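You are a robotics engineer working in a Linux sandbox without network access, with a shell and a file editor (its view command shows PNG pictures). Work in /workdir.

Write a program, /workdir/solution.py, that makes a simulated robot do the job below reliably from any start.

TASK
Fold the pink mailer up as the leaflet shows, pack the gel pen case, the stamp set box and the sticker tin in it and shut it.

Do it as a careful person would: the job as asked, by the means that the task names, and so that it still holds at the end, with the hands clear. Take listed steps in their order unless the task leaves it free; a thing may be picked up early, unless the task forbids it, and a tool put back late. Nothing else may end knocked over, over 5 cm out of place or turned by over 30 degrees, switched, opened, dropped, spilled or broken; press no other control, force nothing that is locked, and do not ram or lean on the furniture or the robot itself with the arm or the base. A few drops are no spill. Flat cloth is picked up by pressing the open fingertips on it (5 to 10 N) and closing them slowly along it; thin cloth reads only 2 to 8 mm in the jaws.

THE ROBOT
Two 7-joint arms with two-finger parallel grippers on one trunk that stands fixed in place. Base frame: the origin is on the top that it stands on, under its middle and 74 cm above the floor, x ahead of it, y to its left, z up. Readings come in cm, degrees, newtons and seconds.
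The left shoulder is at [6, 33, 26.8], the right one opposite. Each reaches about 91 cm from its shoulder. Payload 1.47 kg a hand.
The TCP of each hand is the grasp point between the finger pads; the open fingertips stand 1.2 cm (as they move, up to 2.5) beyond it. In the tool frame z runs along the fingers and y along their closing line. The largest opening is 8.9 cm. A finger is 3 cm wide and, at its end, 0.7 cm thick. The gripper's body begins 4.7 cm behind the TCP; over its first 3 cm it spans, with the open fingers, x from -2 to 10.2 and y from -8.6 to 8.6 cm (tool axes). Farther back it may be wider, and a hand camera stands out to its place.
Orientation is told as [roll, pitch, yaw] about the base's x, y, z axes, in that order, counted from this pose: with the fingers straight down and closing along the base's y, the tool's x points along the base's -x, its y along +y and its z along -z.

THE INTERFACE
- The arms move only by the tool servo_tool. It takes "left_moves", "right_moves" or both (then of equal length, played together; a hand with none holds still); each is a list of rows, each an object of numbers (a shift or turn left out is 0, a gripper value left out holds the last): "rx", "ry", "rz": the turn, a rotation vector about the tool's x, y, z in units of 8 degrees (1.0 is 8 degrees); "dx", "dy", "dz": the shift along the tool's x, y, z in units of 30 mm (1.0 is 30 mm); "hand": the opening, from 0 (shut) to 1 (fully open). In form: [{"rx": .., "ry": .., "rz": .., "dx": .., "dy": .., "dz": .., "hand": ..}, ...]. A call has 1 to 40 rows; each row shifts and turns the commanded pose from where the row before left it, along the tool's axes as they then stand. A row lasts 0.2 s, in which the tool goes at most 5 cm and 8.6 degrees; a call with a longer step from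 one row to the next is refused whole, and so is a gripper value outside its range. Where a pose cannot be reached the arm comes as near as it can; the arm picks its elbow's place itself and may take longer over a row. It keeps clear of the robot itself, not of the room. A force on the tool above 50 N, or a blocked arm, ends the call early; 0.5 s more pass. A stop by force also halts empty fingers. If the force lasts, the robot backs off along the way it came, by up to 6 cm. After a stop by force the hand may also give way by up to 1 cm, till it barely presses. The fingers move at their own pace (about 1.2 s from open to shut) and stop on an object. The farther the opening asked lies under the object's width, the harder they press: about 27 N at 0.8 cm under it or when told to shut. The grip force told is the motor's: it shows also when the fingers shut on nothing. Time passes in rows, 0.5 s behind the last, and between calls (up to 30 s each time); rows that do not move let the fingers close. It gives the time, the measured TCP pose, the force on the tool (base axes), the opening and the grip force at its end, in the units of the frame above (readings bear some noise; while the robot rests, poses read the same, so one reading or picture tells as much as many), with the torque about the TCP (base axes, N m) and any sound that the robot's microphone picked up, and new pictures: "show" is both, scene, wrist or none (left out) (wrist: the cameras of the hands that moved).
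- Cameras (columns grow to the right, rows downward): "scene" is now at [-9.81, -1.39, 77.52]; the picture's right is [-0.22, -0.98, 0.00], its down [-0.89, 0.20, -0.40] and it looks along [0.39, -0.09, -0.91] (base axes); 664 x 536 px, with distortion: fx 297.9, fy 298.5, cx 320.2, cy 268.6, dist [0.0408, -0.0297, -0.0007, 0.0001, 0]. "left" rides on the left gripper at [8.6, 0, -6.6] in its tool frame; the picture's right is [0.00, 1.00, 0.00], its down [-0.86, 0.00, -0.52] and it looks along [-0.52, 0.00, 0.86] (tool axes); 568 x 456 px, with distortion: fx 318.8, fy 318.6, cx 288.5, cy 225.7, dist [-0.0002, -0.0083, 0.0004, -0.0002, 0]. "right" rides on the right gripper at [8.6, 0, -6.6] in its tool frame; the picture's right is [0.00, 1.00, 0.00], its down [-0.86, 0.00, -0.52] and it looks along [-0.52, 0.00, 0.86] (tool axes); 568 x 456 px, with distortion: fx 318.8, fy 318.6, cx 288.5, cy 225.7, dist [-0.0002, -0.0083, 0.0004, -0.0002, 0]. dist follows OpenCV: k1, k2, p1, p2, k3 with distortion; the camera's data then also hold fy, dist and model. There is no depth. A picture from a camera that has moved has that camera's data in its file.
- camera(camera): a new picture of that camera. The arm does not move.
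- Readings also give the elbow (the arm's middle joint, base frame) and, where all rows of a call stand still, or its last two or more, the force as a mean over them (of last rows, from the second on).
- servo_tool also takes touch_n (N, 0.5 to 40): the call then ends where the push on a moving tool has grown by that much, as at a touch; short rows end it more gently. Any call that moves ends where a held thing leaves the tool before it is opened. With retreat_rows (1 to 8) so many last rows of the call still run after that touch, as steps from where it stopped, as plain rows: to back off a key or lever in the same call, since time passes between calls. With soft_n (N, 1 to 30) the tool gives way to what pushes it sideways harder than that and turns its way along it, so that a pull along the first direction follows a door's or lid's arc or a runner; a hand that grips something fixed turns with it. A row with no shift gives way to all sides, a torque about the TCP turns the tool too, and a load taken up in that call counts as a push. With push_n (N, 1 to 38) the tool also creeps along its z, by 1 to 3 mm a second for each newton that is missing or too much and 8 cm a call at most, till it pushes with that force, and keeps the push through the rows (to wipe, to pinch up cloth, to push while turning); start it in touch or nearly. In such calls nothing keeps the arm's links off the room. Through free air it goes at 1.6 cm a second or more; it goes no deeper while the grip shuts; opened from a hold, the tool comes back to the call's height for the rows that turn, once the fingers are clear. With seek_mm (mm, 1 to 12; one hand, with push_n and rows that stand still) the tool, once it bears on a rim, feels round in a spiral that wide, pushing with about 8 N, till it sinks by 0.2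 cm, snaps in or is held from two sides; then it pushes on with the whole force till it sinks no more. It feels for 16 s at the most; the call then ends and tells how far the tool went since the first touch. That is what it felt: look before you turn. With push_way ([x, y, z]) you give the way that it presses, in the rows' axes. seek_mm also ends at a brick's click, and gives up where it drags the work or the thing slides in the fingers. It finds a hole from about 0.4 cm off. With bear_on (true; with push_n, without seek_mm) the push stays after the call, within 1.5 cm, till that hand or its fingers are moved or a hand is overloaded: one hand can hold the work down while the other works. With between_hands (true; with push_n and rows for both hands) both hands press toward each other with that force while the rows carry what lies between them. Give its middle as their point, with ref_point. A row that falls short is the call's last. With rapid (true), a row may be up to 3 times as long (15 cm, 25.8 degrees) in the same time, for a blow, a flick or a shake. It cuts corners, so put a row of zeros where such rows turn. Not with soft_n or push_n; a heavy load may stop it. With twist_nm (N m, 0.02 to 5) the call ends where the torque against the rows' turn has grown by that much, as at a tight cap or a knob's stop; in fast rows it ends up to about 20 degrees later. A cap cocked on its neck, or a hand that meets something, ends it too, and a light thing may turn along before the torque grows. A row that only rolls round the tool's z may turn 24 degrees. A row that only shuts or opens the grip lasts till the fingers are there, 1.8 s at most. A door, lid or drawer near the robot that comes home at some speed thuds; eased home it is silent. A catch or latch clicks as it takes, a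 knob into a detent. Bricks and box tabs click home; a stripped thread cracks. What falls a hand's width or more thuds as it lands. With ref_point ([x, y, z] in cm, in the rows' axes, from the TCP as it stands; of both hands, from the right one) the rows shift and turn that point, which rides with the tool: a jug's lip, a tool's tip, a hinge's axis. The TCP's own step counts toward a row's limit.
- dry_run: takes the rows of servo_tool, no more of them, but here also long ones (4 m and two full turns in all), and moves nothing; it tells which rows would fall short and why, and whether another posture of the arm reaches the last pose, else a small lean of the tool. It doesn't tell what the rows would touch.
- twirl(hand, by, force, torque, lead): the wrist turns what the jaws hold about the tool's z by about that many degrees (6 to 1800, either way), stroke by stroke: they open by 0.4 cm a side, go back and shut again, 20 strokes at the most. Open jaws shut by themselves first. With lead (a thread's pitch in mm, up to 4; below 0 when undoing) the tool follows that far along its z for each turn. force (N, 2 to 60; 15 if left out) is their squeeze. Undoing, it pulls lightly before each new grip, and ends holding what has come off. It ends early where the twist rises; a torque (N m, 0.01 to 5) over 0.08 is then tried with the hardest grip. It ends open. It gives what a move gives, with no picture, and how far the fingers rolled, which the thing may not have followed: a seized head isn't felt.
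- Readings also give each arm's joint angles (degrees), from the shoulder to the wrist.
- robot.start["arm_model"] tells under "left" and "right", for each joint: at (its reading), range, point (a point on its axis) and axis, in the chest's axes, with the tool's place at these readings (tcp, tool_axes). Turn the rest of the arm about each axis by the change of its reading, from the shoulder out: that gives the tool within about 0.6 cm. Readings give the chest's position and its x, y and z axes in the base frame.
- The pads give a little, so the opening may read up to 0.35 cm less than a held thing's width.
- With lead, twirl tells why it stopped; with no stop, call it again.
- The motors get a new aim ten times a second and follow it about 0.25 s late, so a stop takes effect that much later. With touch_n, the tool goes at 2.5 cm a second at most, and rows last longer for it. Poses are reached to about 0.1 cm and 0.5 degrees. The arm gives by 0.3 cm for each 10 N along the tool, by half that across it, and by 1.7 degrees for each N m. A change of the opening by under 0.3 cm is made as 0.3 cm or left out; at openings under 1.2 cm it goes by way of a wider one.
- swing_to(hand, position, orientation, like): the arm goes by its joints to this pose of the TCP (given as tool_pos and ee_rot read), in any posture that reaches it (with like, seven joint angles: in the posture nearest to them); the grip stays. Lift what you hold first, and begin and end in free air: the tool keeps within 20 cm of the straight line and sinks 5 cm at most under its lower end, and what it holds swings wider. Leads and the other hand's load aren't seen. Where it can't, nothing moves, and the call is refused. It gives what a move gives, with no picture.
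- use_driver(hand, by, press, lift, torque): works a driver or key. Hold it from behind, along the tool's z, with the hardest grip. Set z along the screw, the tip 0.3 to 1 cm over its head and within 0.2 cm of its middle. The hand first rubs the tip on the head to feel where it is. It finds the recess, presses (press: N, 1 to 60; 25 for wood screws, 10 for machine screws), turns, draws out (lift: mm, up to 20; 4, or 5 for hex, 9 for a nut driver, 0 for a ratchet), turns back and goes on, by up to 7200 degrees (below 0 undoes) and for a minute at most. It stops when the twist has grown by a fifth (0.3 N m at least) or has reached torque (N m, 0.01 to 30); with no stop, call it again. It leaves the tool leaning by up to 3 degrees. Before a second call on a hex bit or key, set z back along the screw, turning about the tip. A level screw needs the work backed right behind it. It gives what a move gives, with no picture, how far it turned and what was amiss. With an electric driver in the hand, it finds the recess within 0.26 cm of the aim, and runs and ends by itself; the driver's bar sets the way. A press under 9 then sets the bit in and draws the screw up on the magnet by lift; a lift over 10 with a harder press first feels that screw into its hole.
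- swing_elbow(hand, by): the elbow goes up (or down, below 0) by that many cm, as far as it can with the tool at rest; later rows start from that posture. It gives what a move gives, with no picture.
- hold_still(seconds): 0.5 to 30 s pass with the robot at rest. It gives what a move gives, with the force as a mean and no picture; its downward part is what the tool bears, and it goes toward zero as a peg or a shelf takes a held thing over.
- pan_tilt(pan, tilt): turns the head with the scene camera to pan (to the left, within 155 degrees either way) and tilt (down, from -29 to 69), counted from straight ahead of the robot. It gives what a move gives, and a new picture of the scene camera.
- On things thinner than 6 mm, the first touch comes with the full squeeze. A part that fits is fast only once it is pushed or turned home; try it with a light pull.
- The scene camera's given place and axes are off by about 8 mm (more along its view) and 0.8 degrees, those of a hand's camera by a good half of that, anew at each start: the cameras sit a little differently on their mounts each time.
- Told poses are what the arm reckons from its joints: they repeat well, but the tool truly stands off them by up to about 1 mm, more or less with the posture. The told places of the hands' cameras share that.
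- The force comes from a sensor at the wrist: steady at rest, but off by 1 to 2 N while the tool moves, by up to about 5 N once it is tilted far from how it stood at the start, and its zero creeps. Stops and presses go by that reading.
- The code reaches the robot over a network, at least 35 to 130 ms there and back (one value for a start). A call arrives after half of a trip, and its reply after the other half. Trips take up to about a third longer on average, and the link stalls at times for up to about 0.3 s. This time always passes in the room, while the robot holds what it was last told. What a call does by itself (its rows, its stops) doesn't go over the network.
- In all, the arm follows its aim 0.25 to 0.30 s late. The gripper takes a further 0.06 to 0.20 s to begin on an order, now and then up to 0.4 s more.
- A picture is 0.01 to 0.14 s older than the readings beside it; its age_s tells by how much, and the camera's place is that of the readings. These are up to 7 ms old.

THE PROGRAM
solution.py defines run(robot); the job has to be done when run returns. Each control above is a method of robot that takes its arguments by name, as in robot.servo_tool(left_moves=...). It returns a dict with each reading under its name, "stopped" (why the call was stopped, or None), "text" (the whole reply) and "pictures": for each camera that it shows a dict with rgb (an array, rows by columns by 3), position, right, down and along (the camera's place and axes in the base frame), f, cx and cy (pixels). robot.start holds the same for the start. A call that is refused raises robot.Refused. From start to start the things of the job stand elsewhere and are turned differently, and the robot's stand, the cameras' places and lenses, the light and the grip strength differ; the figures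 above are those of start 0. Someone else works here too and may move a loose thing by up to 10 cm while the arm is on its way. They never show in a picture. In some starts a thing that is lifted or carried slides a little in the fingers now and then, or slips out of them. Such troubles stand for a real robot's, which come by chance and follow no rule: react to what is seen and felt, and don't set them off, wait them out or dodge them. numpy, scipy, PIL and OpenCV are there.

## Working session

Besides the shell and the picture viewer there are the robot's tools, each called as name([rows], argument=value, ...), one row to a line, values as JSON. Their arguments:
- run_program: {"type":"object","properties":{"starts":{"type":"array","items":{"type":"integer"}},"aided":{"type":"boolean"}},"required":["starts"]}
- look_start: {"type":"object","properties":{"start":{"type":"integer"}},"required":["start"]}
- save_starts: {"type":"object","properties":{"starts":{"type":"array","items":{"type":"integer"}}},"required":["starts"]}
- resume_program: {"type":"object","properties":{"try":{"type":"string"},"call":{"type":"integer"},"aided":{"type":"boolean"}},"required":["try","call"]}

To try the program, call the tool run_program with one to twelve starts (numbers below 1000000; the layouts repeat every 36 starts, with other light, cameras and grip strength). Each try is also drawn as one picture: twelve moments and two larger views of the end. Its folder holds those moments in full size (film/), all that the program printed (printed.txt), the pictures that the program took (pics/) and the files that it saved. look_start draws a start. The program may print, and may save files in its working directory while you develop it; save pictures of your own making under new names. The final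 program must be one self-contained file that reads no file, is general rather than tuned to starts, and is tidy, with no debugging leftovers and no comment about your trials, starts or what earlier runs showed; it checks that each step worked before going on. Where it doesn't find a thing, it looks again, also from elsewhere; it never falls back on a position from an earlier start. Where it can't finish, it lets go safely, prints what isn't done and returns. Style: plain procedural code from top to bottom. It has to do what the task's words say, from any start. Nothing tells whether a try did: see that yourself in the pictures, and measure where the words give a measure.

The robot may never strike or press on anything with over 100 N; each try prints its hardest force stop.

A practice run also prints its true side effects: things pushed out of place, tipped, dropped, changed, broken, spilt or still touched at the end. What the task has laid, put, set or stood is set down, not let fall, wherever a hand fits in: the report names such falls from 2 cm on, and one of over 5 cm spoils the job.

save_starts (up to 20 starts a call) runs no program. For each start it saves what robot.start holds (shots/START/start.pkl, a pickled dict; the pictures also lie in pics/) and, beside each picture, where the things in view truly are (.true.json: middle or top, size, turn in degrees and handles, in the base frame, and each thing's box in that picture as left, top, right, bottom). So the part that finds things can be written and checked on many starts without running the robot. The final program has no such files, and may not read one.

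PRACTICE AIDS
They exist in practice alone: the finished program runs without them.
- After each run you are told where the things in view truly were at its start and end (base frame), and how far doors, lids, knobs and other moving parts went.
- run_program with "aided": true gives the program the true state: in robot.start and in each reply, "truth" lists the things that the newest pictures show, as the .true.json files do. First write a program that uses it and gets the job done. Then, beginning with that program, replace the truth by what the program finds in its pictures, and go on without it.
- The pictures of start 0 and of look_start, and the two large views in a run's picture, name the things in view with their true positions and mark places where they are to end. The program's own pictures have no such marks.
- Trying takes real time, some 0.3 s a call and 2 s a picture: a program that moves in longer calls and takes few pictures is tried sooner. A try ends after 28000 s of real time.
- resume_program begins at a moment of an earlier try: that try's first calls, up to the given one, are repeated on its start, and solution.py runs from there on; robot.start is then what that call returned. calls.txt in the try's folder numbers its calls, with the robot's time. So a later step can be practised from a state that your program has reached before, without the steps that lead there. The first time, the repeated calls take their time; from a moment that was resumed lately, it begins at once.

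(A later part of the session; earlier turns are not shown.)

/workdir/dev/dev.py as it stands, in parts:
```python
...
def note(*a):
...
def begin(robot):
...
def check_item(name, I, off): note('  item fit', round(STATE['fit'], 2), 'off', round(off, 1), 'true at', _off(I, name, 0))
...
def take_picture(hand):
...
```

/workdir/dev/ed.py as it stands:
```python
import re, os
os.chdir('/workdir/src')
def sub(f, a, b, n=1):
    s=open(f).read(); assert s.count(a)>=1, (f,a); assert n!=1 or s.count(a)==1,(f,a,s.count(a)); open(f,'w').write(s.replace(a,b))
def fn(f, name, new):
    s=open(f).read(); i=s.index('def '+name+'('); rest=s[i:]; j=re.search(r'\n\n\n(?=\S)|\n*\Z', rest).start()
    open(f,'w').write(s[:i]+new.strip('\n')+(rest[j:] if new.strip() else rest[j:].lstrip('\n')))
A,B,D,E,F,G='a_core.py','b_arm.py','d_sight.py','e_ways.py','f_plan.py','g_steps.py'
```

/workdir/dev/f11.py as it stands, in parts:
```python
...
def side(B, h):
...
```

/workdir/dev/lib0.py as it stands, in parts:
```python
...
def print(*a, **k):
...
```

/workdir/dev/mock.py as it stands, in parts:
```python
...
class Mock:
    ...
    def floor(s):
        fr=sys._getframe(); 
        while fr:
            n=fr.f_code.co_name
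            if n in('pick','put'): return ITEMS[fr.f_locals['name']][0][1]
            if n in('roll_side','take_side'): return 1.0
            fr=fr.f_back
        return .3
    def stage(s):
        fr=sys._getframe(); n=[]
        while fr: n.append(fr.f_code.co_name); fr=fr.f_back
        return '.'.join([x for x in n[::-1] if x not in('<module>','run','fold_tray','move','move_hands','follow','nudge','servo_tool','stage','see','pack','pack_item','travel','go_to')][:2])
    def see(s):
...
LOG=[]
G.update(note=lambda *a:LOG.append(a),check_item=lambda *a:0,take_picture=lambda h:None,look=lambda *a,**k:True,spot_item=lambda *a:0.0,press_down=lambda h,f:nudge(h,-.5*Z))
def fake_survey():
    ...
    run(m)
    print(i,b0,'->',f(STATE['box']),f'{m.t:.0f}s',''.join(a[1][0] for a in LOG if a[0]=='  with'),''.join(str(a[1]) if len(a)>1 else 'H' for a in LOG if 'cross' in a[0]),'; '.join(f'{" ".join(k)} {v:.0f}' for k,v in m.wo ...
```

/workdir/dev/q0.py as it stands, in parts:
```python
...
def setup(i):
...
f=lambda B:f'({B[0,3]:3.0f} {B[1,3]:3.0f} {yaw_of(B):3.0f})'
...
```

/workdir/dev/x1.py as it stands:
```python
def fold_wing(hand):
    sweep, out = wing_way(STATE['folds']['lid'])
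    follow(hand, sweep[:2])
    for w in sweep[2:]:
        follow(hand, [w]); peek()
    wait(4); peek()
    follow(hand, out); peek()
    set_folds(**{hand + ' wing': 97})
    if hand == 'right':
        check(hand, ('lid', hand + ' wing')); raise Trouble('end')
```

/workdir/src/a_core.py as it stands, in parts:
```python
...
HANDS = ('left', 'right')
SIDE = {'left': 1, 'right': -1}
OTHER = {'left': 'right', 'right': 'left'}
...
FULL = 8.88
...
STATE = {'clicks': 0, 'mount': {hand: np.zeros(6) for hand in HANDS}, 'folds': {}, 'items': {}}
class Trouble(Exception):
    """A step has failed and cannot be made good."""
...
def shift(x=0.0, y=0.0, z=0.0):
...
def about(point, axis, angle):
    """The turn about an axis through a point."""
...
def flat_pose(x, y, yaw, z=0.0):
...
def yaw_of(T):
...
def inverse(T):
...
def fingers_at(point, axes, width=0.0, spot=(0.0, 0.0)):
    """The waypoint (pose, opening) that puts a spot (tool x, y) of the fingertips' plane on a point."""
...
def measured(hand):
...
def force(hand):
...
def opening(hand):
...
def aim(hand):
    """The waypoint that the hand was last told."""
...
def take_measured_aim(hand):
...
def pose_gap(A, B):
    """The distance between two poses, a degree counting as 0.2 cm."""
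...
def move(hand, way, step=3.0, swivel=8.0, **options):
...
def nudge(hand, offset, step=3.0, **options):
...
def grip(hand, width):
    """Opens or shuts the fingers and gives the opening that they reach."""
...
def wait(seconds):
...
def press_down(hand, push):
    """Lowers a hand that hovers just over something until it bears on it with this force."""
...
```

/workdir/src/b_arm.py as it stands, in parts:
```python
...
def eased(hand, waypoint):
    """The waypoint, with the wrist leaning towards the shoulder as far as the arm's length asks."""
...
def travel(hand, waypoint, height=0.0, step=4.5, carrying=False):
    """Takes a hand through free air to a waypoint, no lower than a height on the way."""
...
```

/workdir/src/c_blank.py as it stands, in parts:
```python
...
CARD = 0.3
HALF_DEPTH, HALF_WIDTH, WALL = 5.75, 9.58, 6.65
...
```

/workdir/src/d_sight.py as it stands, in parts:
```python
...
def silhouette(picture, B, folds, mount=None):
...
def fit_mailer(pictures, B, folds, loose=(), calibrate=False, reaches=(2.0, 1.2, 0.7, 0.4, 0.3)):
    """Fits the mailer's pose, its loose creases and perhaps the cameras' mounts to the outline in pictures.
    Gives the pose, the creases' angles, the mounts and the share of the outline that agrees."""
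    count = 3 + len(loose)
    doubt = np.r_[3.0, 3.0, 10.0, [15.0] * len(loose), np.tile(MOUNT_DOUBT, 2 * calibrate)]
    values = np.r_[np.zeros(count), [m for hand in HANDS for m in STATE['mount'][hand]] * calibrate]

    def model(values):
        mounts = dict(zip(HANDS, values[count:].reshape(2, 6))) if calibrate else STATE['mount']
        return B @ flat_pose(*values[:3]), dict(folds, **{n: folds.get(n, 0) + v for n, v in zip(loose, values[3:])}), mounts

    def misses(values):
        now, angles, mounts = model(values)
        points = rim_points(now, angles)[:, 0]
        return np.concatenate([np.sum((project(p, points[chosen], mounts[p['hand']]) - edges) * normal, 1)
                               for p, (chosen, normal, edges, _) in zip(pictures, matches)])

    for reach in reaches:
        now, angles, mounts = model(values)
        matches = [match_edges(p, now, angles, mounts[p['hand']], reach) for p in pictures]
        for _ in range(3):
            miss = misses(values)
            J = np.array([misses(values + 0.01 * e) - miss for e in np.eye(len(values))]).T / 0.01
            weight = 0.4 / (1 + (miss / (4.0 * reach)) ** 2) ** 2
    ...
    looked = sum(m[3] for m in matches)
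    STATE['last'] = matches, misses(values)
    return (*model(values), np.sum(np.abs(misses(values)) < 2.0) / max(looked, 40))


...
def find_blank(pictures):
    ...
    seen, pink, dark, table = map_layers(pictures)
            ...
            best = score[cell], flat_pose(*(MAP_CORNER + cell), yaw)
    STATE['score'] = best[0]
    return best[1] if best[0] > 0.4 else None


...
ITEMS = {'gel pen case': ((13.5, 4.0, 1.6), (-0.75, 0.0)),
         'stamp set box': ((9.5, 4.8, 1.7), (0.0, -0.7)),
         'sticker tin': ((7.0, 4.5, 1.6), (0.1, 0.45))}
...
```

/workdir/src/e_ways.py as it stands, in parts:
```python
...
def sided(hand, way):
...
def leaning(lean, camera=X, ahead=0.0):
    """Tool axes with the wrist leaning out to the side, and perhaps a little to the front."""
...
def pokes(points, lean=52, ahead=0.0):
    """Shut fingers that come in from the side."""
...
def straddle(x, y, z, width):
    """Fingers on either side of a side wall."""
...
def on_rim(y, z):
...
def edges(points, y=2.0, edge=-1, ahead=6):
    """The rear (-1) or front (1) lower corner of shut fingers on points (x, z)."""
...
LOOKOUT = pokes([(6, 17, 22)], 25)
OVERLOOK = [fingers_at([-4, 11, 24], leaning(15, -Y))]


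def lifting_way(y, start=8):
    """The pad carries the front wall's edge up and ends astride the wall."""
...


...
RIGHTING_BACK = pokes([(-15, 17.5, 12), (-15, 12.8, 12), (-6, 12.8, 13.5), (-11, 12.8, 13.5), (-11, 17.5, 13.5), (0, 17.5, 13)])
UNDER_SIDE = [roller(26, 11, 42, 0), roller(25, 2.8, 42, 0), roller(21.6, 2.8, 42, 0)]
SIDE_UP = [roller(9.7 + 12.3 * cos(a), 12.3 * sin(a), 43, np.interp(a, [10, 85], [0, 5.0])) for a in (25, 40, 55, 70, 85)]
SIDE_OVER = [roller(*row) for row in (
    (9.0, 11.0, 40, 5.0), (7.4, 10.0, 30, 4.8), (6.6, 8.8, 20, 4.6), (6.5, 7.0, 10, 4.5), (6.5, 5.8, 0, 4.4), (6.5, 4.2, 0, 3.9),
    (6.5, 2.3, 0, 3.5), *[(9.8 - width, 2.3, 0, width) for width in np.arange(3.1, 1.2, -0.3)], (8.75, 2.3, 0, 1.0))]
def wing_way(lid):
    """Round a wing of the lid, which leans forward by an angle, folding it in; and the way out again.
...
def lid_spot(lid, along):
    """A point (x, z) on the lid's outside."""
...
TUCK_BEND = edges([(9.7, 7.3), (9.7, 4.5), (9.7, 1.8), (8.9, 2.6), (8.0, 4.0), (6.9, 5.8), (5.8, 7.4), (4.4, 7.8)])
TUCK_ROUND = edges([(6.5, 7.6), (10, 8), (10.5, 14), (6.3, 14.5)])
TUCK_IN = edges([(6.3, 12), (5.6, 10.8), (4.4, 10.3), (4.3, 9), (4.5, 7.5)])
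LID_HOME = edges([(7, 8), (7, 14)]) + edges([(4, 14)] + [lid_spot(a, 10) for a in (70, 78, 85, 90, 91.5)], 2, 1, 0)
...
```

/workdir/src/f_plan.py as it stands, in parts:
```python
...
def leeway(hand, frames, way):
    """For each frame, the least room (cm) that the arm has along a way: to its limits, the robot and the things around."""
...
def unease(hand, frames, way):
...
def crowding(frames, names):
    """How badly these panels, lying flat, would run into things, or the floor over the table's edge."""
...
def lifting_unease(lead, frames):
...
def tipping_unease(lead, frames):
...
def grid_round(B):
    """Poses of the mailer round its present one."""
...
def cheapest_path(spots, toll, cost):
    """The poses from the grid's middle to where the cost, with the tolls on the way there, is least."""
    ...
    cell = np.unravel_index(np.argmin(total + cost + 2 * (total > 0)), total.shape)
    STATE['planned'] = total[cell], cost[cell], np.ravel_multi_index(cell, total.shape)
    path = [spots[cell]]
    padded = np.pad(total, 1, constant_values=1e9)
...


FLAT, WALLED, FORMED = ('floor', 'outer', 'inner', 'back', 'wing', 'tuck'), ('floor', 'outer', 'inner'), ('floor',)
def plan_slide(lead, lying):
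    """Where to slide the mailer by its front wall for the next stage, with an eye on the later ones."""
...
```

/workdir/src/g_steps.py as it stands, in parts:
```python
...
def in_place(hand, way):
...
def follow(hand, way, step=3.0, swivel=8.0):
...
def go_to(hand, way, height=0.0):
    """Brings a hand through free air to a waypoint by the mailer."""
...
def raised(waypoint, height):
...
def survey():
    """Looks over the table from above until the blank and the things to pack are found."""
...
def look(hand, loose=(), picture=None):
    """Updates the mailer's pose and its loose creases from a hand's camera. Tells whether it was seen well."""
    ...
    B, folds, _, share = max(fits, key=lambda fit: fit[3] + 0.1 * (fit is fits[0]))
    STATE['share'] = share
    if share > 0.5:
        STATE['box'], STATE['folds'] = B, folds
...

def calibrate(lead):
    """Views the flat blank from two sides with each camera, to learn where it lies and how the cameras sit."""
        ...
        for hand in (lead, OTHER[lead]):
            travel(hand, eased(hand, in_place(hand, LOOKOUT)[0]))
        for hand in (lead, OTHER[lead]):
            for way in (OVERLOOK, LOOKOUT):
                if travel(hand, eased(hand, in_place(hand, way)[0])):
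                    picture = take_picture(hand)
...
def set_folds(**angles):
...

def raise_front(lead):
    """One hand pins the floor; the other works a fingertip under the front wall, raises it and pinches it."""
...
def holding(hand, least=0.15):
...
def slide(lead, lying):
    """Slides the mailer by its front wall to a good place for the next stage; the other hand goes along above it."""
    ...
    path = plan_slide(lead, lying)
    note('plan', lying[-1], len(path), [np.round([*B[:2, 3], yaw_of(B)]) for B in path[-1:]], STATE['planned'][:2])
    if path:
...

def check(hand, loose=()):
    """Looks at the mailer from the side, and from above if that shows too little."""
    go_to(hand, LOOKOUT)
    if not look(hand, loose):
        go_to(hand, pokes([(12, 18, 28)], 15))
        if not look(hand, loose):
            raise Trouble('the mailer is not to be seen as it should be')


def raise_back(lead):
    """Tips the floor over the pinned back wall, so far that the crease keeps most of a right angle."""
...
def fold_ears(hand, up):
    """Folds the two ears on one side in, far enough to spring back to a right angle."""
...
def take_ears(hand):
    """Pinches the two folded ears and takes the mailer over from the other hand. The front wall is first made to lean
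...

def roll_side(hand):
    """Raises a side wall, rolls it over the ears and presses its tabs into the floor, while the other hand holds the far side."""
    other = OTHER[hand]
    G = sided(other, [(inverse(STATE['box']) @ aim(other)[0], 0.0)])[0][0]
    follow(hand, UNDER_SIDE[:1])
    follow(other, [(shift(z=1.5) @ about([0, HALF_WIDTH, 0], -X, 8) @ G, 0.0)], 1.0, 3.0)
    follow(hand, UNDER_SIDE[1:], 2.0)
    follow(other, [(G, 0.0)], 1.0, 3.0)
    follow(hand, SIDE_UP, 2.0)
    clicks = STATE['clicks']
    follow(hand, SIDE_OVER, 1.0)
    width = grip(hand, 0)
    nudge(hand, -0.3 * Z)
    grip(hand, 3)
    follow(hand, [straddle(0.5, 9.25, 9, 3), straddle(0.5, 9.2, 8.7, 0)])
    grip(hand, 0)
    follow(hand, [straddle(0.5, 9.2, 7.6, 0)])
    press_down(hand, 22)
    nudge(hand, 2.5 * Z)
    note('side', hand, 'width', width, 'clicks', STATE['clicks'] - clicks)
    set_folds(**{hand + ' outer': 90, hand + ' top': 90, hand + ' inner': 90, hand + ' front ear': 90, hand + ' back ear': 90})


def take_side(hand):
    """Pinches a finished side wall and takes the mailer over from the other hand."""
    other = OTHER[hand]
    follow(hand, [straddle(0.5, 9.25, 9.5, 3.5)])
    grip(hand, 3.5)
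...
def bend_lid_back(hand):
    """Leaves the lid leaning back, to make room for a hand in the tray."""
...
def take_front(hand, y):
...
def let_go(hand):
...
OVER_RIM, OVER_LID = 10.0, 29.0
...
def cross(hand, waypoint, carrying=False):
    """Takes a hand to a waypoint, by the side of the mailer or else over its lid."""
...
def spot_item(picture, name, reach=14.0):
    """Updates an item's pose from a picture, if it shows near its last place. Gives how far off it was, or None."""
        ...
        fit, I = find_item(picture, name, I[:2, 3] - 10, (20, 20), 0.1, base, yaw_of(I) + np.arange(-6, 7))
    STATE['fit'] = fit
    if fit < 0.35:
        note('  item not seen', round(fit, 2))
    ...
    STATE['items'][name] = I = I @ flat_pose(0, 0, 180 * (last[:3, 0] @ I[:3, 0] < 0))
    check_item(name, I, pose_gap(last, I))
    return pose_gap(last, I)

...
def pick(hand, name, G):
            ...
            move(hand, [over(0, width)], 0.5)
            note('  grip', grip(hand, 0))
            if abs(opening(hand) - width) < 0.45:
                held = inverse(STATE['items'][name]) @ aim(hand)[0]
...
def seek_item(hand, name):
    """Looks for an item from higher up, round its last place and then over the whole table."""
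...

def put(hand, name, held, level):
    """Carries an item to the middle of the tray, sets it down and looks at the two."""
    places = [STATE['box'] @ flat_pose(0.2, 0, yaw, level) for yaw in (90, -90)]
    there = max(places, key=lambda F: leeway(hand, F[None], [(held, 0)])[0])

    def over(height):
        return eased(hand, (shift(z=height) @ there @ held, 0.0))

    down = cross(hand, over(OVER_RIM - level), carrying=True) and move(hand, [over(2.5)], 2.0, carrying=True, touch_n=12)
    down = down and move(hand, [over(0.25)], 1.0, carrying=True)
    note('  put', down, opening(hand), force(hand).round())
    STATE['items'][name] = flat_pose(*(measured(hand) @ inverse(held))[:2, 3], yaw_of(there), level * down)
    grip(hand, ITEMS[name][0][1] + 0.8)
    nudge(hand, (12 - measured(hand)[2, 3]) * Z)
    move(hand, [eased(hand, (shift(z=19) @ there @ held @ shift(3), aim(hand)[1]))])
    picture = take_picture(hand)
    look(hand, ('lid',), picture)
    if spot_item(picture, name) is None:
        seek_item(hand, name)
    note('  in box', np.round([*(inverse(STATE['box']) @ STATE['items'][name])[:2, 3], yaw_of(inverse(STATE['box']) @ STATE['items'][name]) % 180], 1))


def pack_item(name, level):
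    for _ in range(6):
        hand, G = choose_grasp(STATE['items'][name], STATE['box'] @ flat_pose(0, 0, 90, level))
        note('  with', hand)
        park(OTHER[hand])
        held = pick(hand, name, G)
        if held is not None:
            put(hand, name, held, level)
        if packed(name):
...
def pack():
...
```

resume_program(try="055_start37", call=203, aided=true)

```text
start 37: the program ran to its end; ended at 440 s after 57 calls; force stops 0; side effects: order box right side is still touched; order box right roll is still touched; picture: runs/059_start37/film.png
truly, at the start (base frame, cm): pink mailer middle [34.3, -18.9, 0.2], turned 84.0 degrees; gel pen case middle [21.3, 22.8, 1.4], turned 74.0 degrees; pink mailer inside top [33.9, -18.8, 0.3], turned 84.0 degrees; stamp set box middle [29.5, 20.4, 1.5], turned 74.0 degrees; sticker tin middle [37.6, 18.1, 1.4], turned 74.0 degrees; order board middle [29.5, 20.4, 0.3], turned 74.0 degrees; pink mailer right inner wall middle [36.6, 1.2, 0.2], turned to 0.0 degrees (shut 90.0, open 0.0); pink mailer right outer wall middle [35.8, -6.0, 0.2], turned to -0.0 degrees (shut 90.0, open 0.0); pink mailer right front ear middle [44.5, -8.2, 0.2], turned to -0.0 degrees (shut 90.0, open 0.0); pink mailer right wall top middle [36.2, -2.4, 0.2], turned to 0.0 degrees (shut 90.0, open 0.0); pink mailer front wall middle [43.3, -19.9, 0.2], turned to 0.0 degrees (shut 90.0, open 0.0); pink mailer right back ear middle [26.7, -6.2, 0.2], turned to 0.0 degrees (shut 90.0, open 0.0); pink mailer back wall middle [25.2, -17.9, 0.2], turned to -0.0 degrees (shut 90.0, open 0.0); pink mailer right lid wing middle [17.6, -6.0, 0.2], turned to 0.0 degrees (shut 90.0, open 0.0); pink mailer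 left front ear middle [41.9, -31.6, 0.2], turned to -0.0 degrees (shut 90.0, open 0.0); pink mailer left outer wall middle [32.8, -31.8, 0.2], turned to -0.0 degrees (shut 90.0, open 0.0)
truly, at the end (base frame, cm): pink mailer middle [40.1, -19.7, 0.2], turned 90.0 degrees; gel pen case middle [40.6, -19.8, 1.1], turned 89.0 degrees; stamp set box middle [40.2, -19.7, 2.8], turned 90.0 degrees; sticker tin middle [40.0, -19.7, 4.4], turned 90.0 degrees; pink mailer right wall top middle [40.1, -10.5, 6.9], turned to 87.1 degrees (shut 90.0, open 0.0); pink mailer right outer wall middle [40.1, -10.1, 3.5], turned to 90.4 degrees (shut 90.0, open 0.0); pink mailer right inner wall middle [40.1, -10.9, 3.6], turned to 92.3 degrees (shut 90.0, open 0.0); pink mailer right front ear middle [43.3, -10.5, 3.4], turned to 90.1 degrees (shut 90.0, open 0.0); pink mailer right lid wing middle [34.5, -11.5, 13.0], turned to 96.4 degrees (shut 90.0, open 0.0); pink mailer front wall middle [45.8, -19.7, 3.5], turned to 89.9 degrees (shut 90.0, open 0.0); pink mailer back wall middle [34.3, -19.7, 3.5], turned to 89.2 degrees (shut 90.0, open 0.0); pink mailer lid middle [32.1, -19.7, 12.0], turned to -21.1 degrees (shut 90.0, open 0.0); pink mailer left lid wing middle [34.4, -27.8, 13.0], turned to 98.3 degrees (shut 90.0, open 0.0); pink mailer left wall top middle [40.1, -29.0, 6.9], turned to 79.7 degrees (shut 90.0, open 0.0); pink mailer left inner wall middle [40.1, -28.6, 3.7], turned to 99.6 degrees (shut 90.0, open 0.0); pink mailer tuck flap middle [29.0, -19.7, 20.0], turned to -0.0 degrees (shut 90.0, open 0.0)
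truly, parts that move: pink mailer right inner wall turns from 90 (shut) to 0 (open) degrees: 0 at the start, 0 to 109.1 on the way, 92.3 at the end; pink mailer right outer wall turns from 90 (shut) to 0 (open) degrees: -0 at the start, -0 to 90.4 on the way, 90.4 at the end; pink mailer right front ear turns from 90 (shut) to 0 (open) degrees: -0 at the start, -0 to 90.4 on the way, 90.1 at the end; pink mailer right wall top turns from 90 (shut) to 0 (open) degrees: 0 at the start, 0 to 87.6 on the way, 87.1 at the end; pink mailer front wall turns from 90 (shut) to 0 (open) degrees: 0 at the start, 0 to 91.1 on the way, 89.9 at the end; pink mailer right back ear turns from 90 (shut) to 0 (open) degrees: 0 at the start, 0 to 90.6 on the way, 90 at the end; pink mailer back wall turns from 90 (shut) to 0 (open) degrees: -0 at the start, -0 to 91.1 on the way, 89.2 at the end; pink mailer right lid wing turns from 90 (shut) to 0 (open) degrees: 0 at the start, 0 to 165.2 on the way, 96.4 at the end
Not done: end
```

```bash
cd /workdir; cat $(ls -d runs/* | tail -1)/log.txt | sed 's/back=[0-9.]* front=[0-9.]* //; s/ri=.*rt=[0-9]*//'
```

```text
--- live 203 366.6 366.9
[367s c203] look l ok 0.97 moved(0.2 0.1 -0) lid=-21 | true (-0.1 -0.0 z0.2 y0 t0) 
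[390s c206]   L(-9.9 12.4 8.06 w0.0 F -0 0 0) R(5.7 -1.9 2.88 w0.3 F 1 0 0) (-0.1 0.1 z0.2 y0 t0) lt=87 
[391s c208]   L(-6.7 12.5 9.38 w0.0 F -2 0 -1) R(5.7 -1.9 2.90 w0.3 F 4 -0 0) (0.0 0.2 z0.3 y-1 t1) front=91.1 lt=87 lw=12 
[392s c210]   L(-5.1 11.7 10.20 w0.0 F -2 1 -1) R(5.7 -1.9 2.93 w0.3 F 4 -1 1) (-0.1 0.1 z0.4 y-1 t2) front=91.1 lt=87 lw=42 
[392s c212]   L(-3.9 10.5 11.62 w0.0 F -1 2 -1) R(5.6 -1.9 2.91 w0.3 F 2 -1 1) (-0.1 0.1 z0.3 y0 t1) front=91.1 lt=87 lw=69 
[393s c214]   L(-3.1 8.6 13.25 w0.0 F -0 3 -1) R(5.6 -1.9 2.94 w0.3 F 1 -2 1) (-0.2 -0.0 z0.4 y0 t1) front=91.1 lt=87 lw=92 
[394s c216]   L(-3.1 6.3 13.85 w0.0 F 1 2 0) R(5.6 -1.9 2.89 w0.3 F 2 -1 0) (-0.2 -0.0 z0.2 y0 t0) lt=87 lw=125 lid=-18 
[395s c218]   L(-4.3 4.6 13.40 w0.0 F 1 2 1) R(5.6 -1.9 2.89 w0.3 F 1 -1 0) (-0.2 -0.0 z0.2 y0 t0) front=89.9 lt=87 lw=148 
[397s c220]   L(-5.8 3.6 12.86 w0.0 F 1 1 1) R(5.6 -1.9 2.90 w0.3 F 1 -1 1) (-0.2 -0.0 z0.2 y0 t0) front=89.8 lt=87 lw=165 lid=-24 
[401s c222]   L(-5.7 3.7 12.85 w0.0 F 1 1 1) R(5.6 -1.9 2.89 w0.3 F 0 -1 0) (-0.2 -0.0 z0.2 y0 t0) front=89.8 lt=87 lw=165 lid=-24 
[404s c224]   L(0.4 16.8 15.25 w0.0 F 0 0 0) R(5.6 -1.9 2.89 w0.3 F 2 -0 0) (-0.1 0.1 z0.2 y0 t0) lt=87 lw=97 
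[405s c226] look l ok 0.98 moved(-0.0 0.1 -0) lid=-21 lw=97 | true (-0.1 0.0 z0.2 y1 t0) 
[422s c237] look r ok 0.88 moved(0.1 -0.2 0) lid=-21 | true (-0.2 0.1 z0.2 y0 t0) lid=-21 rt=80 ri=99
[426s c240]   L(0.3 10.4 6.60 w9.0 F -3 3 23) R(-9.9 -12.3 8.12 w0.0 F 3 -1 1) (-0.2 0.1 z0.2 y0 t0) lt=87 
[426s c242]   L(0.4 10.4 6.57 w9.0 F -3 3 22) R(-6.6 -12.4 9.32 w0.0 F 1 -0 -0) (-0.0 -0.0 z0.3 y1 t1) lt=87  rw=14
[427s c244]   L(0.4 10.5 6.57 w9.0 F -3 4 22) R(-4.9 -11.6 10.16 w0.0 F 1 -2 0) (0.1 -0.0 z0.4 y1 t2) front=89.9 lt=87  rw=39
[428s c246]   L(0.4 10.6 6.55 w9.0 F -2 4 22) R(-4.0 -10.4 11.56 w0.0 F 2 -2 -0) (0.1 -0.0 z0.5 y1 t2) front=89.9 lt=87  rw=64
[429s c248]   L(0.4 10.6 6.55 w9.0 F -2 5 22) R(-3.1 -8.6 13.18 w0.0 F 2 -3 0) (0.1 -0.0 z0.5 y1 t2) front=89.9 lt=87 lid=-15  rw=89
[430s c250]   L(0.4 10.4 6.56 w9.0 F -2 2 21) R(-3.1 -6.3 13.82 w0.0 F 4 -2 1) (0.1 -0.0 z0.2 y1 t0) lt=87  rw=130
[431s c252]   L(0.4 10.3 6.56 w9.0 F -2 1 20) R(-4.2 -4.6 13.40 w0.0 F 4 -2 2) (0.1 -0.0 z0.2 y1 t0) lt=87  rw=151
[432s c254]   L(0.4 10.3 6.55 w9.0 F -2 1 20) R(-5.7 -3.7 12.82 w0.0 F 4 -1 2) (0.1 -0.0 z0.2 y1 t0) back=89.2 lt=87 lid=-24  rw=170
[436s c256]   L(0.4 10.3 6.54 w9.0 F -1 2 20) R(-5.7 -3.7 12.83 w0.0 F 4 -1 2) (0.1 -0.0 z0.2 y1 t0) back=89.1 lt=87 lid=-24  rw=169
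[438s c258]   L(0.4 10.3 6.54 w9.0 F -2 2 20) R(0.6 -16.9 15.20 w0.0 F 3 -1 1) (0.1 -0.0 z0.2 y1 t0) lt=87  rw=98
[440s c260] look r ok 0.91 moved(0.3 -0.1 1) lid=-21 rw=97 | true (-0.2 0.1 z0.2 y0 t0) lid=-21 rw=98 rt=80 ri=100
[440s c260] TROUBLE end
```

```bash
cd /workdir/dev; cat > /tmp/e.py <<'EOF'
exec(open('/workdir/dev/ed.py').read())
sub(E,'''def lifting_way(''','''ON_FLOOR = fingers_at([0, 0, CARD], leaning(0), 7.0)


def lifting_way(''')
sub(E,"leaning(15, -Y))]\n\n\nON_FLOOR","leaning(15, -Y))]\nON_FLOOR")
s=open(F).read()
s+='''

def choose_lead():
    """The hand that is to raise the front wall, and how uneasy that is where the blank lies."""
    B = STATE['box']
    cost, lead = min((lifting_unease(hand, B[None]).min() + 4 * (SIDE[hand] * B[1, 3] < 0), hand) for hand in HANDS)
    return lead, cost


def plan_drag(hand):
    """Where to drag the flat blank so that both hands get at it. Dragging hardly turns it."""
    spots, frames = grid_round(STATE['box'])
    crowded = crowding(frames, FLAT) + np.abs(spots[..., 2].ravel() - yaw_of(STATE['box']))
    return cheapest_path(spots, 0.05 * (crowded + unease(hand, frames, [ON_FLOOR])), lifting_unease(hand, frames).min(0) + crowded)
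'''
open(F,'w').write(s)
sub(F,"    STATE['planned'] = total[cell], cost[cell], np.ravel_multi_index(cell, total.shape)\n","    STATE['planned'] = round(total[cell], 1), round(cost[cell], 1)  # dev\n")
sub(D,"    STATE['last'] = matches, misses(values)\n","")
sub(D,"    STATE['score'] = best[0]\n","")
sub(G,"    STATE['share'] = share\n","    STATE['share'] = share  # dev\n")
sub(G,"    STATE['fit'] = fit\n","    STATE['fit'] = fit  # dev\n")
sub(G,"    check_item(name, I, pose_gap(last, I))\n","    check_item(name, I, pose_gap(last, I))  # dev\n")
sub(G,"STATE['planned'][:2]","STATE['planned']")
sub(G,'''def raise_front(lead):''','''def drag():
    """Where the flat blank lies too near or too far, drags it by its floor. Gives the hand that is to lead."""
    for _ in range(5):
        lead, cost = choose_lead()
        hand = 'left' if STATE['box'][1, 3] > 0 else 'right'
        path = plan_drag(hand) if cost > 12 else []
        note('lead', lead, round(cost), [np.round([*B[:2, 3], yaw_of(B)]) for B in [STATE['box']] + path[-1:]], STATE.get('planned'))
        if len(path) < 2:
            break
        go_to(hand, [raised(ON_FLOOR, 14)])
        before = STATE['box']
        if not look(hand) or pose_gap(before, STATE['box']) < 3:
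            follow(hand, [raised(ON_FLOOR, 0.6)])
            press_down(hand, 11)
            G = inverse(STATE['box']) @ aim(hand)[0]
            move(hand, [(B @ G, ON_FLOOR[1]) for B in path[:8]], 1.5)
            nudge(hand, 10 * Z)
            STATE['box'] = path[len(path[:8]) * 2 // 3]
        check(hand)
    return lead


def raise_front(lead):''')
fn(G,'roll_side','''
def roll_side(hand):
    """Raises a side wall, rolls it over the ears and presses its tabs into the floor, while the other hand holds the far side."""
    other = OTHER[hand]
    G = sided(other, [(inverse(STATE['box']) @ aim(other)[0], 0.0)])[0][0]
    follow(hand, UNDER_SIDE[:1])
    follow(other, [(shift(z=1.5) @ about([0, HALF_WIDTH, 0], -X, 8) @ G, 0.0)], 1.0, 3.0)
    follow(hand, UNDER_SIDE[1:], 2.0)
    follow(other, [(G, 0.0)], 1.0, 3.0)
    holding(other)
    follow(hand, SIDE_UP, 2.0)
    clicks = STATE['clicks']
    follow(hand, SIDE_OVER, 1.0)
    grip(hand, 0)
    note('side', hand, 'width', opening(hand), 'clicks', STATE['clicks'] - clicks)
    nudge(hand, -0.3 * Z)
    grip(hand, 3)
    follow(hand, [straddle(0.5, 9.25, 9, 3), straddle(0.5, 9.2, 8.7, 0)])
    grip(hand, 0)
    follow(hand, [straddle(0.5, 9.2, 7.6, 0)])
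    press_down(hand, 22)
    nudge(hand, 2.5 * Z)
    note('  clicks', STATE['clicks'] - clicks)
    if STATE['clicks'] == clicks:
        raise Trouble(f'the tabs of the {hand} side have not clicked home')
    set_folds(**{f'{hand} {name}': 90 for name in ('outer', 'top', 'inner', 'front ear', 'back ear')})
''')
fn(G,'fold_tray','''
def fold_tray():
    """Folds the blank into an open tray. Gives the hand that has led."""
    for _ in range(4):
        lead = drag()
        calibrate(lead)
        if raise_front(lead):
            break
    else:
        raise Trouble('the front wall could not be raised')
    helper = OTHER[lead]
    slide(lead, FLAT)
    raise_back(lead)
    if slide(lead, WALLED):
        check(helper, ('back',))
    fold_ears(helper, 1.5)
    follow(helper, RIGHTING_BACK)
    set_folds(back=79)
    check(helper, ('back',))
    take_ears(helper)
    check(lead)
    bend_lid_back(lead)
    check(lead, ('lid',))
    fold_ears(lead, 1.8)
    check(lead, ('lid',))
    roll_side(lead)
    take_side(lead)
    check(helper, ('lid',))
    roll_side(helper)
    set_folds(front=89, back=89)
    check(helper, ('lid',))
    let_go(lead)
    if plan_slide(lead, FORMED):
        take_front(lead, 4)
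        slide(lead, FORMED)
        let_go(lead)
    return lead
''')
sub(G,'''            note('  grip', grip(hand, 0))
            if abs(opening(hand) - width) < 0.45:''','''            if abs(grip(hand, 0) - width) < 0.45:''')
fn(G,'put','''
def put(hand, name, held, level):
    """Carries an item to the middle of the tray, sets it down and looks at the two."""
    width = ITEMS[name][0][1]

    def over(height, aside=0.0):
        return eased(hand, (shift(z=height) @ there @ held @ shift(aside), aim(hand)[1]))

    for _ in range(3):
        places = [STATE['box'] @ flat_pose(0.2, 0, yaw, level) for yaw in (90, -90)]
        there = max(places, key=lambda F: leeway(hand, F[None], [(held, 0)])[0])
        down = cross(hand, over(OVER_RIM - level), carrying=True) and move(hand, [over(2.5)], 2.0, carrying=True, touch_n=12)
        down = down and move(hand, [over(0.25)], 1.0, carrying=True)
        note('  put', down, opening(hand), force(hand).round())
        if down or opening(hand) < width - 0.6 or 'left the tool' in (STATE['reply']['stopped'] or ''):
            break
        nudge(hand, (OVER_LID - measured(hand)[2, 3]) * Z, carrying=True)
        look(hand, ('lid',))
    else:
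        raise Trouble(f'the {name} does not go into the tray')
    STATE['items'][name] = flat_pose(*(measured(hand) @ inverse(held))[:2, 3], yaw_of(there), level * down)
    grip(hand, width + 0.8)
    nudge(hand, max(12 - measured(hand)[2, 3], 3) * Z)
    cross(hand, over(19, 3))
    picture = take_picture(hand)
    look(hand, (), picture)
    if spot_item(picture, name) is None:
        seek_item(hand, name)
    note('  in box', np.round([*(inverse(STATE['box']) @ STATE['items'][name])[:2, 3], yaw_of(inverse(STATE['box']) @ STATE['items'][name]) % 180], 1))
''')
s=open(G).read(); i=s.index('def fold_wing(')
s=s[:i]+'''def sticks_out(picture, name):
    """Whether a picture shows pink where this panel would stand if it were not folded."""
    folded, flat = (silhouette(picture, STATE['box'], dict(STATE['folds'], **{name: angle})) for angle in (90, 10))
    region = (flat > 0) & (cv2.dilate(folded, np.ones((9, 9))) == 0) & (picture['free'] > 0)
    note('  sticks out', region.sum(), np.mean(picture['pink'][region] > 0.2).round(2))
    return region.sum() > 100 and np.mean(picture['pink'][region] > 0.2) > 0.35


def fold_wing(hand):
    check(hand, ('lid',))
    for _ in range(3):
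        sweep, out = wing_way(STATE['folds']['lid'])
        follow(hand, sweep)
        wait(4)
        follow(hand, out)
        set_folds(**{hand + ' wing': 97})
        if not sticks_out(check(hand, ('lid',)), hand + ' wing'):
            return
    raise Trouble(f'the {hand} wing of the lid does not stay folded')


def hold_by_rim(hand):
    go_to(hand, [on_rim(13, 12)])
    grip(hand, FULL)
    follow(hand, [on_rim(9.1, 9), on_rim(9.1, 7.7)])
    if not press_down(hand, 26):
        raise Trouble('the tray could not be held down')


def close_lid(hand):
    """Pushes the lid down, bends the tuck flap, leads it behind the front wall and presses the lid home."""
    start = STATE['folds']['lid']
    behind = lid_spot(start - 15, 9.5)
    follow(hand, edges([(0, 16.4), behind], 19, 1, 0) + edges([behind], 6, 1, 0))
    follow(hand, edges([lid_spot(a, 9.5) for a in (*np.arange(start, 80, 15), 80, 89)], 6, 1, 0), 2.0)
    wait(6)
    follow(hand, edges([(8.9, 7.2)]) + TUCK_BEND, 1.0)
    wait(2)
    follow(hand, TUCK_ROUND, 2.0)
    follow(hand, TUCK_IN, 1.0)
    follow(hand, LID_HOME[:3])
    follow(hand, LID_HOME[3:], 1.0)
    wait(6)
    nudge(hand, 6 * Z)
    set_folds(lid=90, tuck=90)


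def shut(lead):
    helper = OTHER[lead]
    for hand in HANDS:
        go_to(hand, LOOKOUT, 24)
    check(lead, ('lid',))
    take_front(lead, 2)
    fold_wing(helper)
    hold_by_rim(helper)
    let_go(lead)
    fold_wing(lead)
    for _ in range(3):
        close_lid(lead)
        check(lead, ('lid', 'tuck'))
        if STATE['folds']['lid'] > 83:
            return
    raise Trouble('the lid does not stay shut')


def stand_clear():
    """Sets down what a hand still carries, lets go and raises both hands."""
    for hand in HANDS:
        take_measured_aim(hand)
        if aim(hand)[1] == 0 and opening(hand) > 3:
            nudge(hand, -measured(hand)[2, 3] * Z, 1.0, touch_n=6)
        if aim(hand)[1] == 0 and opening(hand) > 0.15:
            grip(hand, opening(hand) + 1.5)
    for hand in HANDS:
        nudge(hand, max(24 - measured(hand)[2, 3], 0) * Z)


def run(robot):
    begin(robot)
    to_do = ['folding the mailer', 'packing it', 'shutting it']
    try:
        survey()
        lead = fold_tray()
        to_do.pop(0)
        pack()
        to_do.pop(0)
        shut(lead)
        print('Done: the mailer is folded, packed and shut.')
    except (Trouble, robot.Refused) as why:
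        note('TROUBLE', why)
        print(f'Not done: {", ".join(to_do)}; {why}.')
    stand_clear()
'''
open(G,'w').write(s)
fn(G,'check','''
def check(hand, loose=()):
    """Looks at the mailer from the side, and from above if that shows too little. Gives the picture."""
    for way in (LOOKOUT, pokes([(12, 18, 28)], 15), pokes([(4, 8, 38)], 5)):
        go_to(hand, way)
        picture = take_picture(hand)
        if look(hand, loose, picture):
            return picture
    raise Trouble('the mailer is not to be seen as it should be')
''')
EOF
python3 /tmp/e.py; cd /workdir/dev; sed -i "s/look=lambda \*a,\*\*k:True,/look=lambda *a,**k:True,sticks_out=lambda *a:False,lift_elbow=lambda h:0,/; s/press_down=lambda h,f:nudge(h,-.5\*Z))/press_down=lambda h,f:nudge(h,-.5*Z),print=lambda *a:0)/" mock.py; sed -i "s/,\[a for a in LOG if a\[0\]=='TROUBLE'\]/,[a for a in LOG if a[0]=='TROUBLE' or a[0]=='lead' and (a[2]>5 or len(a[3])>1)]/" mock.py; (python3 mock.py 37 3 11 6 > /tmp/m1 2>&1 & python3 mock.py 19 14 2 29 > /tmp/m2 2>&1; wait); cat /tmp/m1 /tmp/m2 | sed 's/array//g; s/np.float64//g'
```

```text
37 ( 34 -19  -6) -> ( 40 -19  -0) 377s rrr 000000000  []
3 ( 68 -44  16) -> ( 30 -35   4) 431s rrr 000000000  [('lead', 'right', 522, [([ 68., -44.,  16.]), ([ 44., -54.,  16.])], ((2.4), (6.7))), ('lead', 'right', 842, [([ 66., -53.,  16.]), ([ 42., -54.,  16.])], ((1.9), (5.3))), ('lead', 'right', 477, [([ 57., -57.,  16.]), ([ 35., -48.,  16.])], ((1.8), (0.3))), ('lead', 'right', 117, [([ 48., -57.,  16.]), ([ 35., -48.,  16.])], ((1.2), (0.3)))]
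11 ( 18 -16 -45) -> ( 29  28  -9) 406s lll 000000000 drag.check r col -5; fake_calibrate r col -11; raise_front r col -5; raise_front r near -1; raise_back l near -3; raise_back l col -7 [('lead', 'left', 160, [([ 18., -16., -45.]), ([ 25., -21., -45.])], ((1.3), (1.7)))]
6 ( 20   9  40) -> ( 31 -25  -2) 424s lll 000000000 fake_calibrate l col -13; raise_front l col -12; raise_front l near -2; slide l near -1; slide l col -12; raise_back l near -5; raise_back l col -10; shut.close_lid r col -1 [('lead', 'right', 11, [([20.,  9., 40.])], ((0.0), (1.2)))]
19 ( 44 -57  -3) -> ( 49  -9  23) 419s rrl HH0HH01H0  [('lead', 'right', 25, [([ 44., -57.,  -3.]), ([ 48., -49.,   3.])], ((27.0), (12.4)))]
14 ( 38  20  21) -> ( 41  20   3) 382s lll 000000000  []
2 ( 30 -11  35) -> ( 38 -11  -7) 384s rrl 110000000 raise_back l col -1 []
29 ( 28 -53 -14) -> ( 32 -38  -2) 410s rrr 000000000 fold_ears l col -3;  l col -6; take_ears l far -1; take_ears.grip l far -0; take_ears.feel_down l far -0; take_side l far -1; roll_side l far -1; roll_side.grip l far -1; roll_side.<lambda> l far -1 []
```

```bash
cd /workdir/dev; cat > /tmp/e.py <<'EOF'
exec(open('/workdir/dev/ed.py').read())
fn(F,'choose_lead','''
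def starting_unease(lead, frames):
    return (lifting_unease(lead, frames).min(0) + sum(unease(hand, frames, LOOKOUT) for hand in HANDS) / 4
            + 6 * (SIDE[lead] * frames[:, 1, 3] < 0))
''')
fn(F,'plan_drag','''
def plan_drag(hand):
    """Where to drag the flat blank so that both hands get at it."""
    spots, frames = grid_round(STATE['box'])
    crowded = crowding(frames, FLAT)
    cost = starting_unease(hand, frames) + 0.1 * np.minimum(tipping_unease(hand, frames).min(0), 50)
    return cheapest_path(spots, 0.05 * (crowded + unease(hand, frames, [ON_FLOOR])), cost + crowded)
''')
fn(G,'drag','''
def drag():
    """Where the flat blank lies too near or too far, drags it by its floor. Gives the hand that is to lead."""
    for _ in range(7):
        before = STATE['box']
        cost, lead = min((starting_unease(hand, before[None])[0], hand) for hand in HANDS)
        hand = 'left' if before[1, 3] > 0 else 'right'
        path = plan_drag(hand)[:8] if cost > 10 else []
        note('lead', lead, round(cost), [np.round([*B[:2, 3], yaw_of(B)]) for B in [STATE['box']] + path[-1:]], STATE.get('planned'))
        if len(path) < 2:
            break
        go_to(hand, [raised(ON_FLOOR, 20)])
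        if not look(hand) or pose_gap(before, STATE['box']) < 3:
            follow(hand, [raised(ON_FLOOR, 0.6)])
            press_down(hand, 11)
            # The blank lags behind the fingers, most of all in turning.
            G = inverse(before) @ aim(hand)[0]
            move(hand, [(B @ flat_pose(0, 0, np.clip(yaw_of(inverse(before) @ B), -25, 25)) @ G, ON_FLOOR[1]) for B in path], 1.5, 5.0)
            nudge(hand, 20 * Z)
            STATE['box'] = path[len(path) * 2 // 3]
        check(hand)
    return lead
''')
fn(G,'check','''
def within_reach(hand, way):
    return leeway(hand, np.eye(4)[None], [eased(hand, in_place(hand, way)[0])])[0] > -1


def check(hand, loose=()):
    """Looks at the mailer from the side, and from above if that shows too little. Gives the picture."""
    for way in (LOOKOUT, pokes([(12, 18, 28)], 15), pokes([(8, 6, 36)], 0)):
        if within_reach(hand, way):
            go_to(hand, way)
            picture = take_picture(hand)
            if look(hand, loose, picture):
                return picture
    raise Trouble('the mailer is not to be seen as it should be')
''')
sub(G,'''            travel(hand, eased(hand, in_place(hand, LOOKOUT)[0]))
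''','''            if within_reach(hand, LOOKOUT):
                travel(hand, eased(hand, in_place(hand, LOOKOUT)[0]))
''')
sub(G,"                if travel(hand, eased(hand, in_place(hand, way)[0])):","                if within_reach(hand, way) and travel(hand, eased(hand, in_place(hand, way)[0])):")
EOF
python3 /tmp/e.py; cd /workdir/dev; cat > q1.py <<'E'
from q0 import *
for i in map(int,sys.argv[1:]):
    STATE['box']=B=setup(i); c=[round(starting_unease(h,B[None])[0]) for h in HANDS]; h='left' if B[1,3]>0 else 'right'
    out=f'{i} {f(B)} {c}'
    if min(c)>10:
        path=plan_drag(h); out+=' -> '+' '.join(f(P) for P in path[2::3]+path[-1:])+f" {STATE['planned'][0]} {STATE['planned'][1]}"
    print(out,flush=True)
E
(python3 q1.py $(seq 0 17) > /tmp/m1 2>&1 & python3 q1.py $(seq 18 35) > /tmp/m2 2>&1; wait); cat /tmp/m1 /tmp/m2 | paste -sd'|' | sed 's/  */ /g'
```

```text
0 ( 29 -28 35) [50, 0]|1 ( 34 -19 -6) [6, 0]|2 ( 30 -11 35) [20, 0]|3 ( 68 -44 16) [2334, 825] -> ( 68 -48 16) ( 66 -53 18) ( 62 -56 28) ( 57 -55 32) ( 53 -51 46) ( 48 -47 54) ( 44 -42 56) ( 44 -41 52) 3.2 37.2|4 ( 26 -30 4) [6, 0]|5 ( 30 -32 23) [19, 0]|6 ( 20 9 40) [160, 154] -> ( 25 8 22) ( 29 6 6) ( 31 6 4) 1.0 0.0|7 ( 37 -55 14) [1194, 14] -> ( 37 -51 2) ( 37 -48 2) 0.6 0.2|8 ( 29 -22 -17) [26, 0]|9 ( 40 -24 7) [25, 0]|10 ( 25 -18 -34) [149, 16] -> ( 30 -16 -34) ( 32 -16 -34) 0.6 0.2|11 ( 18 -16 -45) [273, 321] -> ( 16 -13 -27) ( 20 -10 -9) ( 25 -7 9) ( 28 -4 21) 2.0 0.7|12 ( 26 -23 -34) [345, 0]|13 ( 20 -22 -2) [102, 0]|14 ( 38 20 21) [0, 96]|15 ( 24 -19 -14) [198, 0]|16 ( 28 -55 -8) [1376, 13] -> ( 33 -55 -8) ( 37 -51 -8) ( 40 -46 -2) ( 40 -46 -2) 1.2 1.1|17 ( 34 -48 -35) [1626, 107] -> ( 35 -48 -17) ( 37 -48 1) ( 37 -48 1) 0.7 0.3|18 ( 31 -28 -1) [30, 0]|19 ( 44 -57 -3) [2077, 128] ->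 ( 47 -52 -1) ( 49 -48 7) ( 50 -46 9) 27.3 32.7|20 ( 30 -26 22) [11, 0]|21 ( 26 -21 -28) [288, 0]|22 ( 24 -16 31) [53, 0]|23 ( 23 -31 32) [33, 8]|24 ( 28 -29 31) [36, 0]|25 ( 31 -20 4) [6, 0]|26 ( 28 -27 39) [21, 1]|27 ( 33 -27 -8) [103, 0]|28 ( 36 -36 37) [45, 0]|29 ( 28 -53 -14) [1340, 15] -> ( 32 -50 -6) ( 37 -47 4) ( 37 -47 4) 0.9 0.2|30 ( 35 -51 -31) [1907, 129] -> ( 34 -50 -13) ( 34 -50 -1) 0.6 0.9|31 ( 34 -25 -30) [310, 0]|32 ( 40 -24 -1) [110, 0]|33 ( 25 -24 -36) [363, 0]|34 ( 30 -20 -25) [185, 0]|35 ( 25 -30 15) [10, 0]
```

```bash
cd /workdir/dev; cat > sm.py <<'E'
import sys,glob,re
for a in sys.argv[1:]:
  for d in sorted(glob.glob(f'/workdir/runs/{a}*')):
    L=open(d+'/log.txt').read().replace('np.float64','').replace('array','').splitlines(); print('#',d[14:],L[-1].split(']')[0]+']',open(d+'/printed.txt').read().strip()[-300:])
    for k,l in enumerate(L):
        show=re.search(r'stopped|short|BAD|TROUBLE|failed|not seen|refused|no posture|elbow|put False|again',l) or ('] lead' in l and (l.count('[')>3 or int(l.split()[4])>10))
        m=re.search(r'look \w ok ([\d.]+) moved\((\S+) (\S+) (\S+)\).*true \((\S+) (\S+) z(\S+) y(\S+) t(\S+)\)',l)
        if m:
            s,dx,dy,dr,x,y,z,r,t=map(float,m.groups())
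            show=show or s<0.65 or max(abs(dx),abs(dy))>1.5 or abs(dr)>4 or (k>5 and (max(abs(x),abs(y))>0.45 or abs(r)>2)) or z>0.6
            if 'pressed' in L[k-1]: l=L[k-1].split(']')[1]+' '+l.split('t'+m.group(9)+')')[1]; show=1
            elif k==len(L)-1: show=1
        if ' side ' in l: l+=L[k+1].split(']')[1]; show=not re.search(r'width (0\.[89]|1\.0).*clicks 2$',l)
        if 'sticks out' in l and float(l.split()[-1])>0.15: show=1
        if show: print('  ',re.sub(r'; the commanded.*|\(the readings.*','',l)[:260])
E
python3 mk.py
```

```text
(no output)
```

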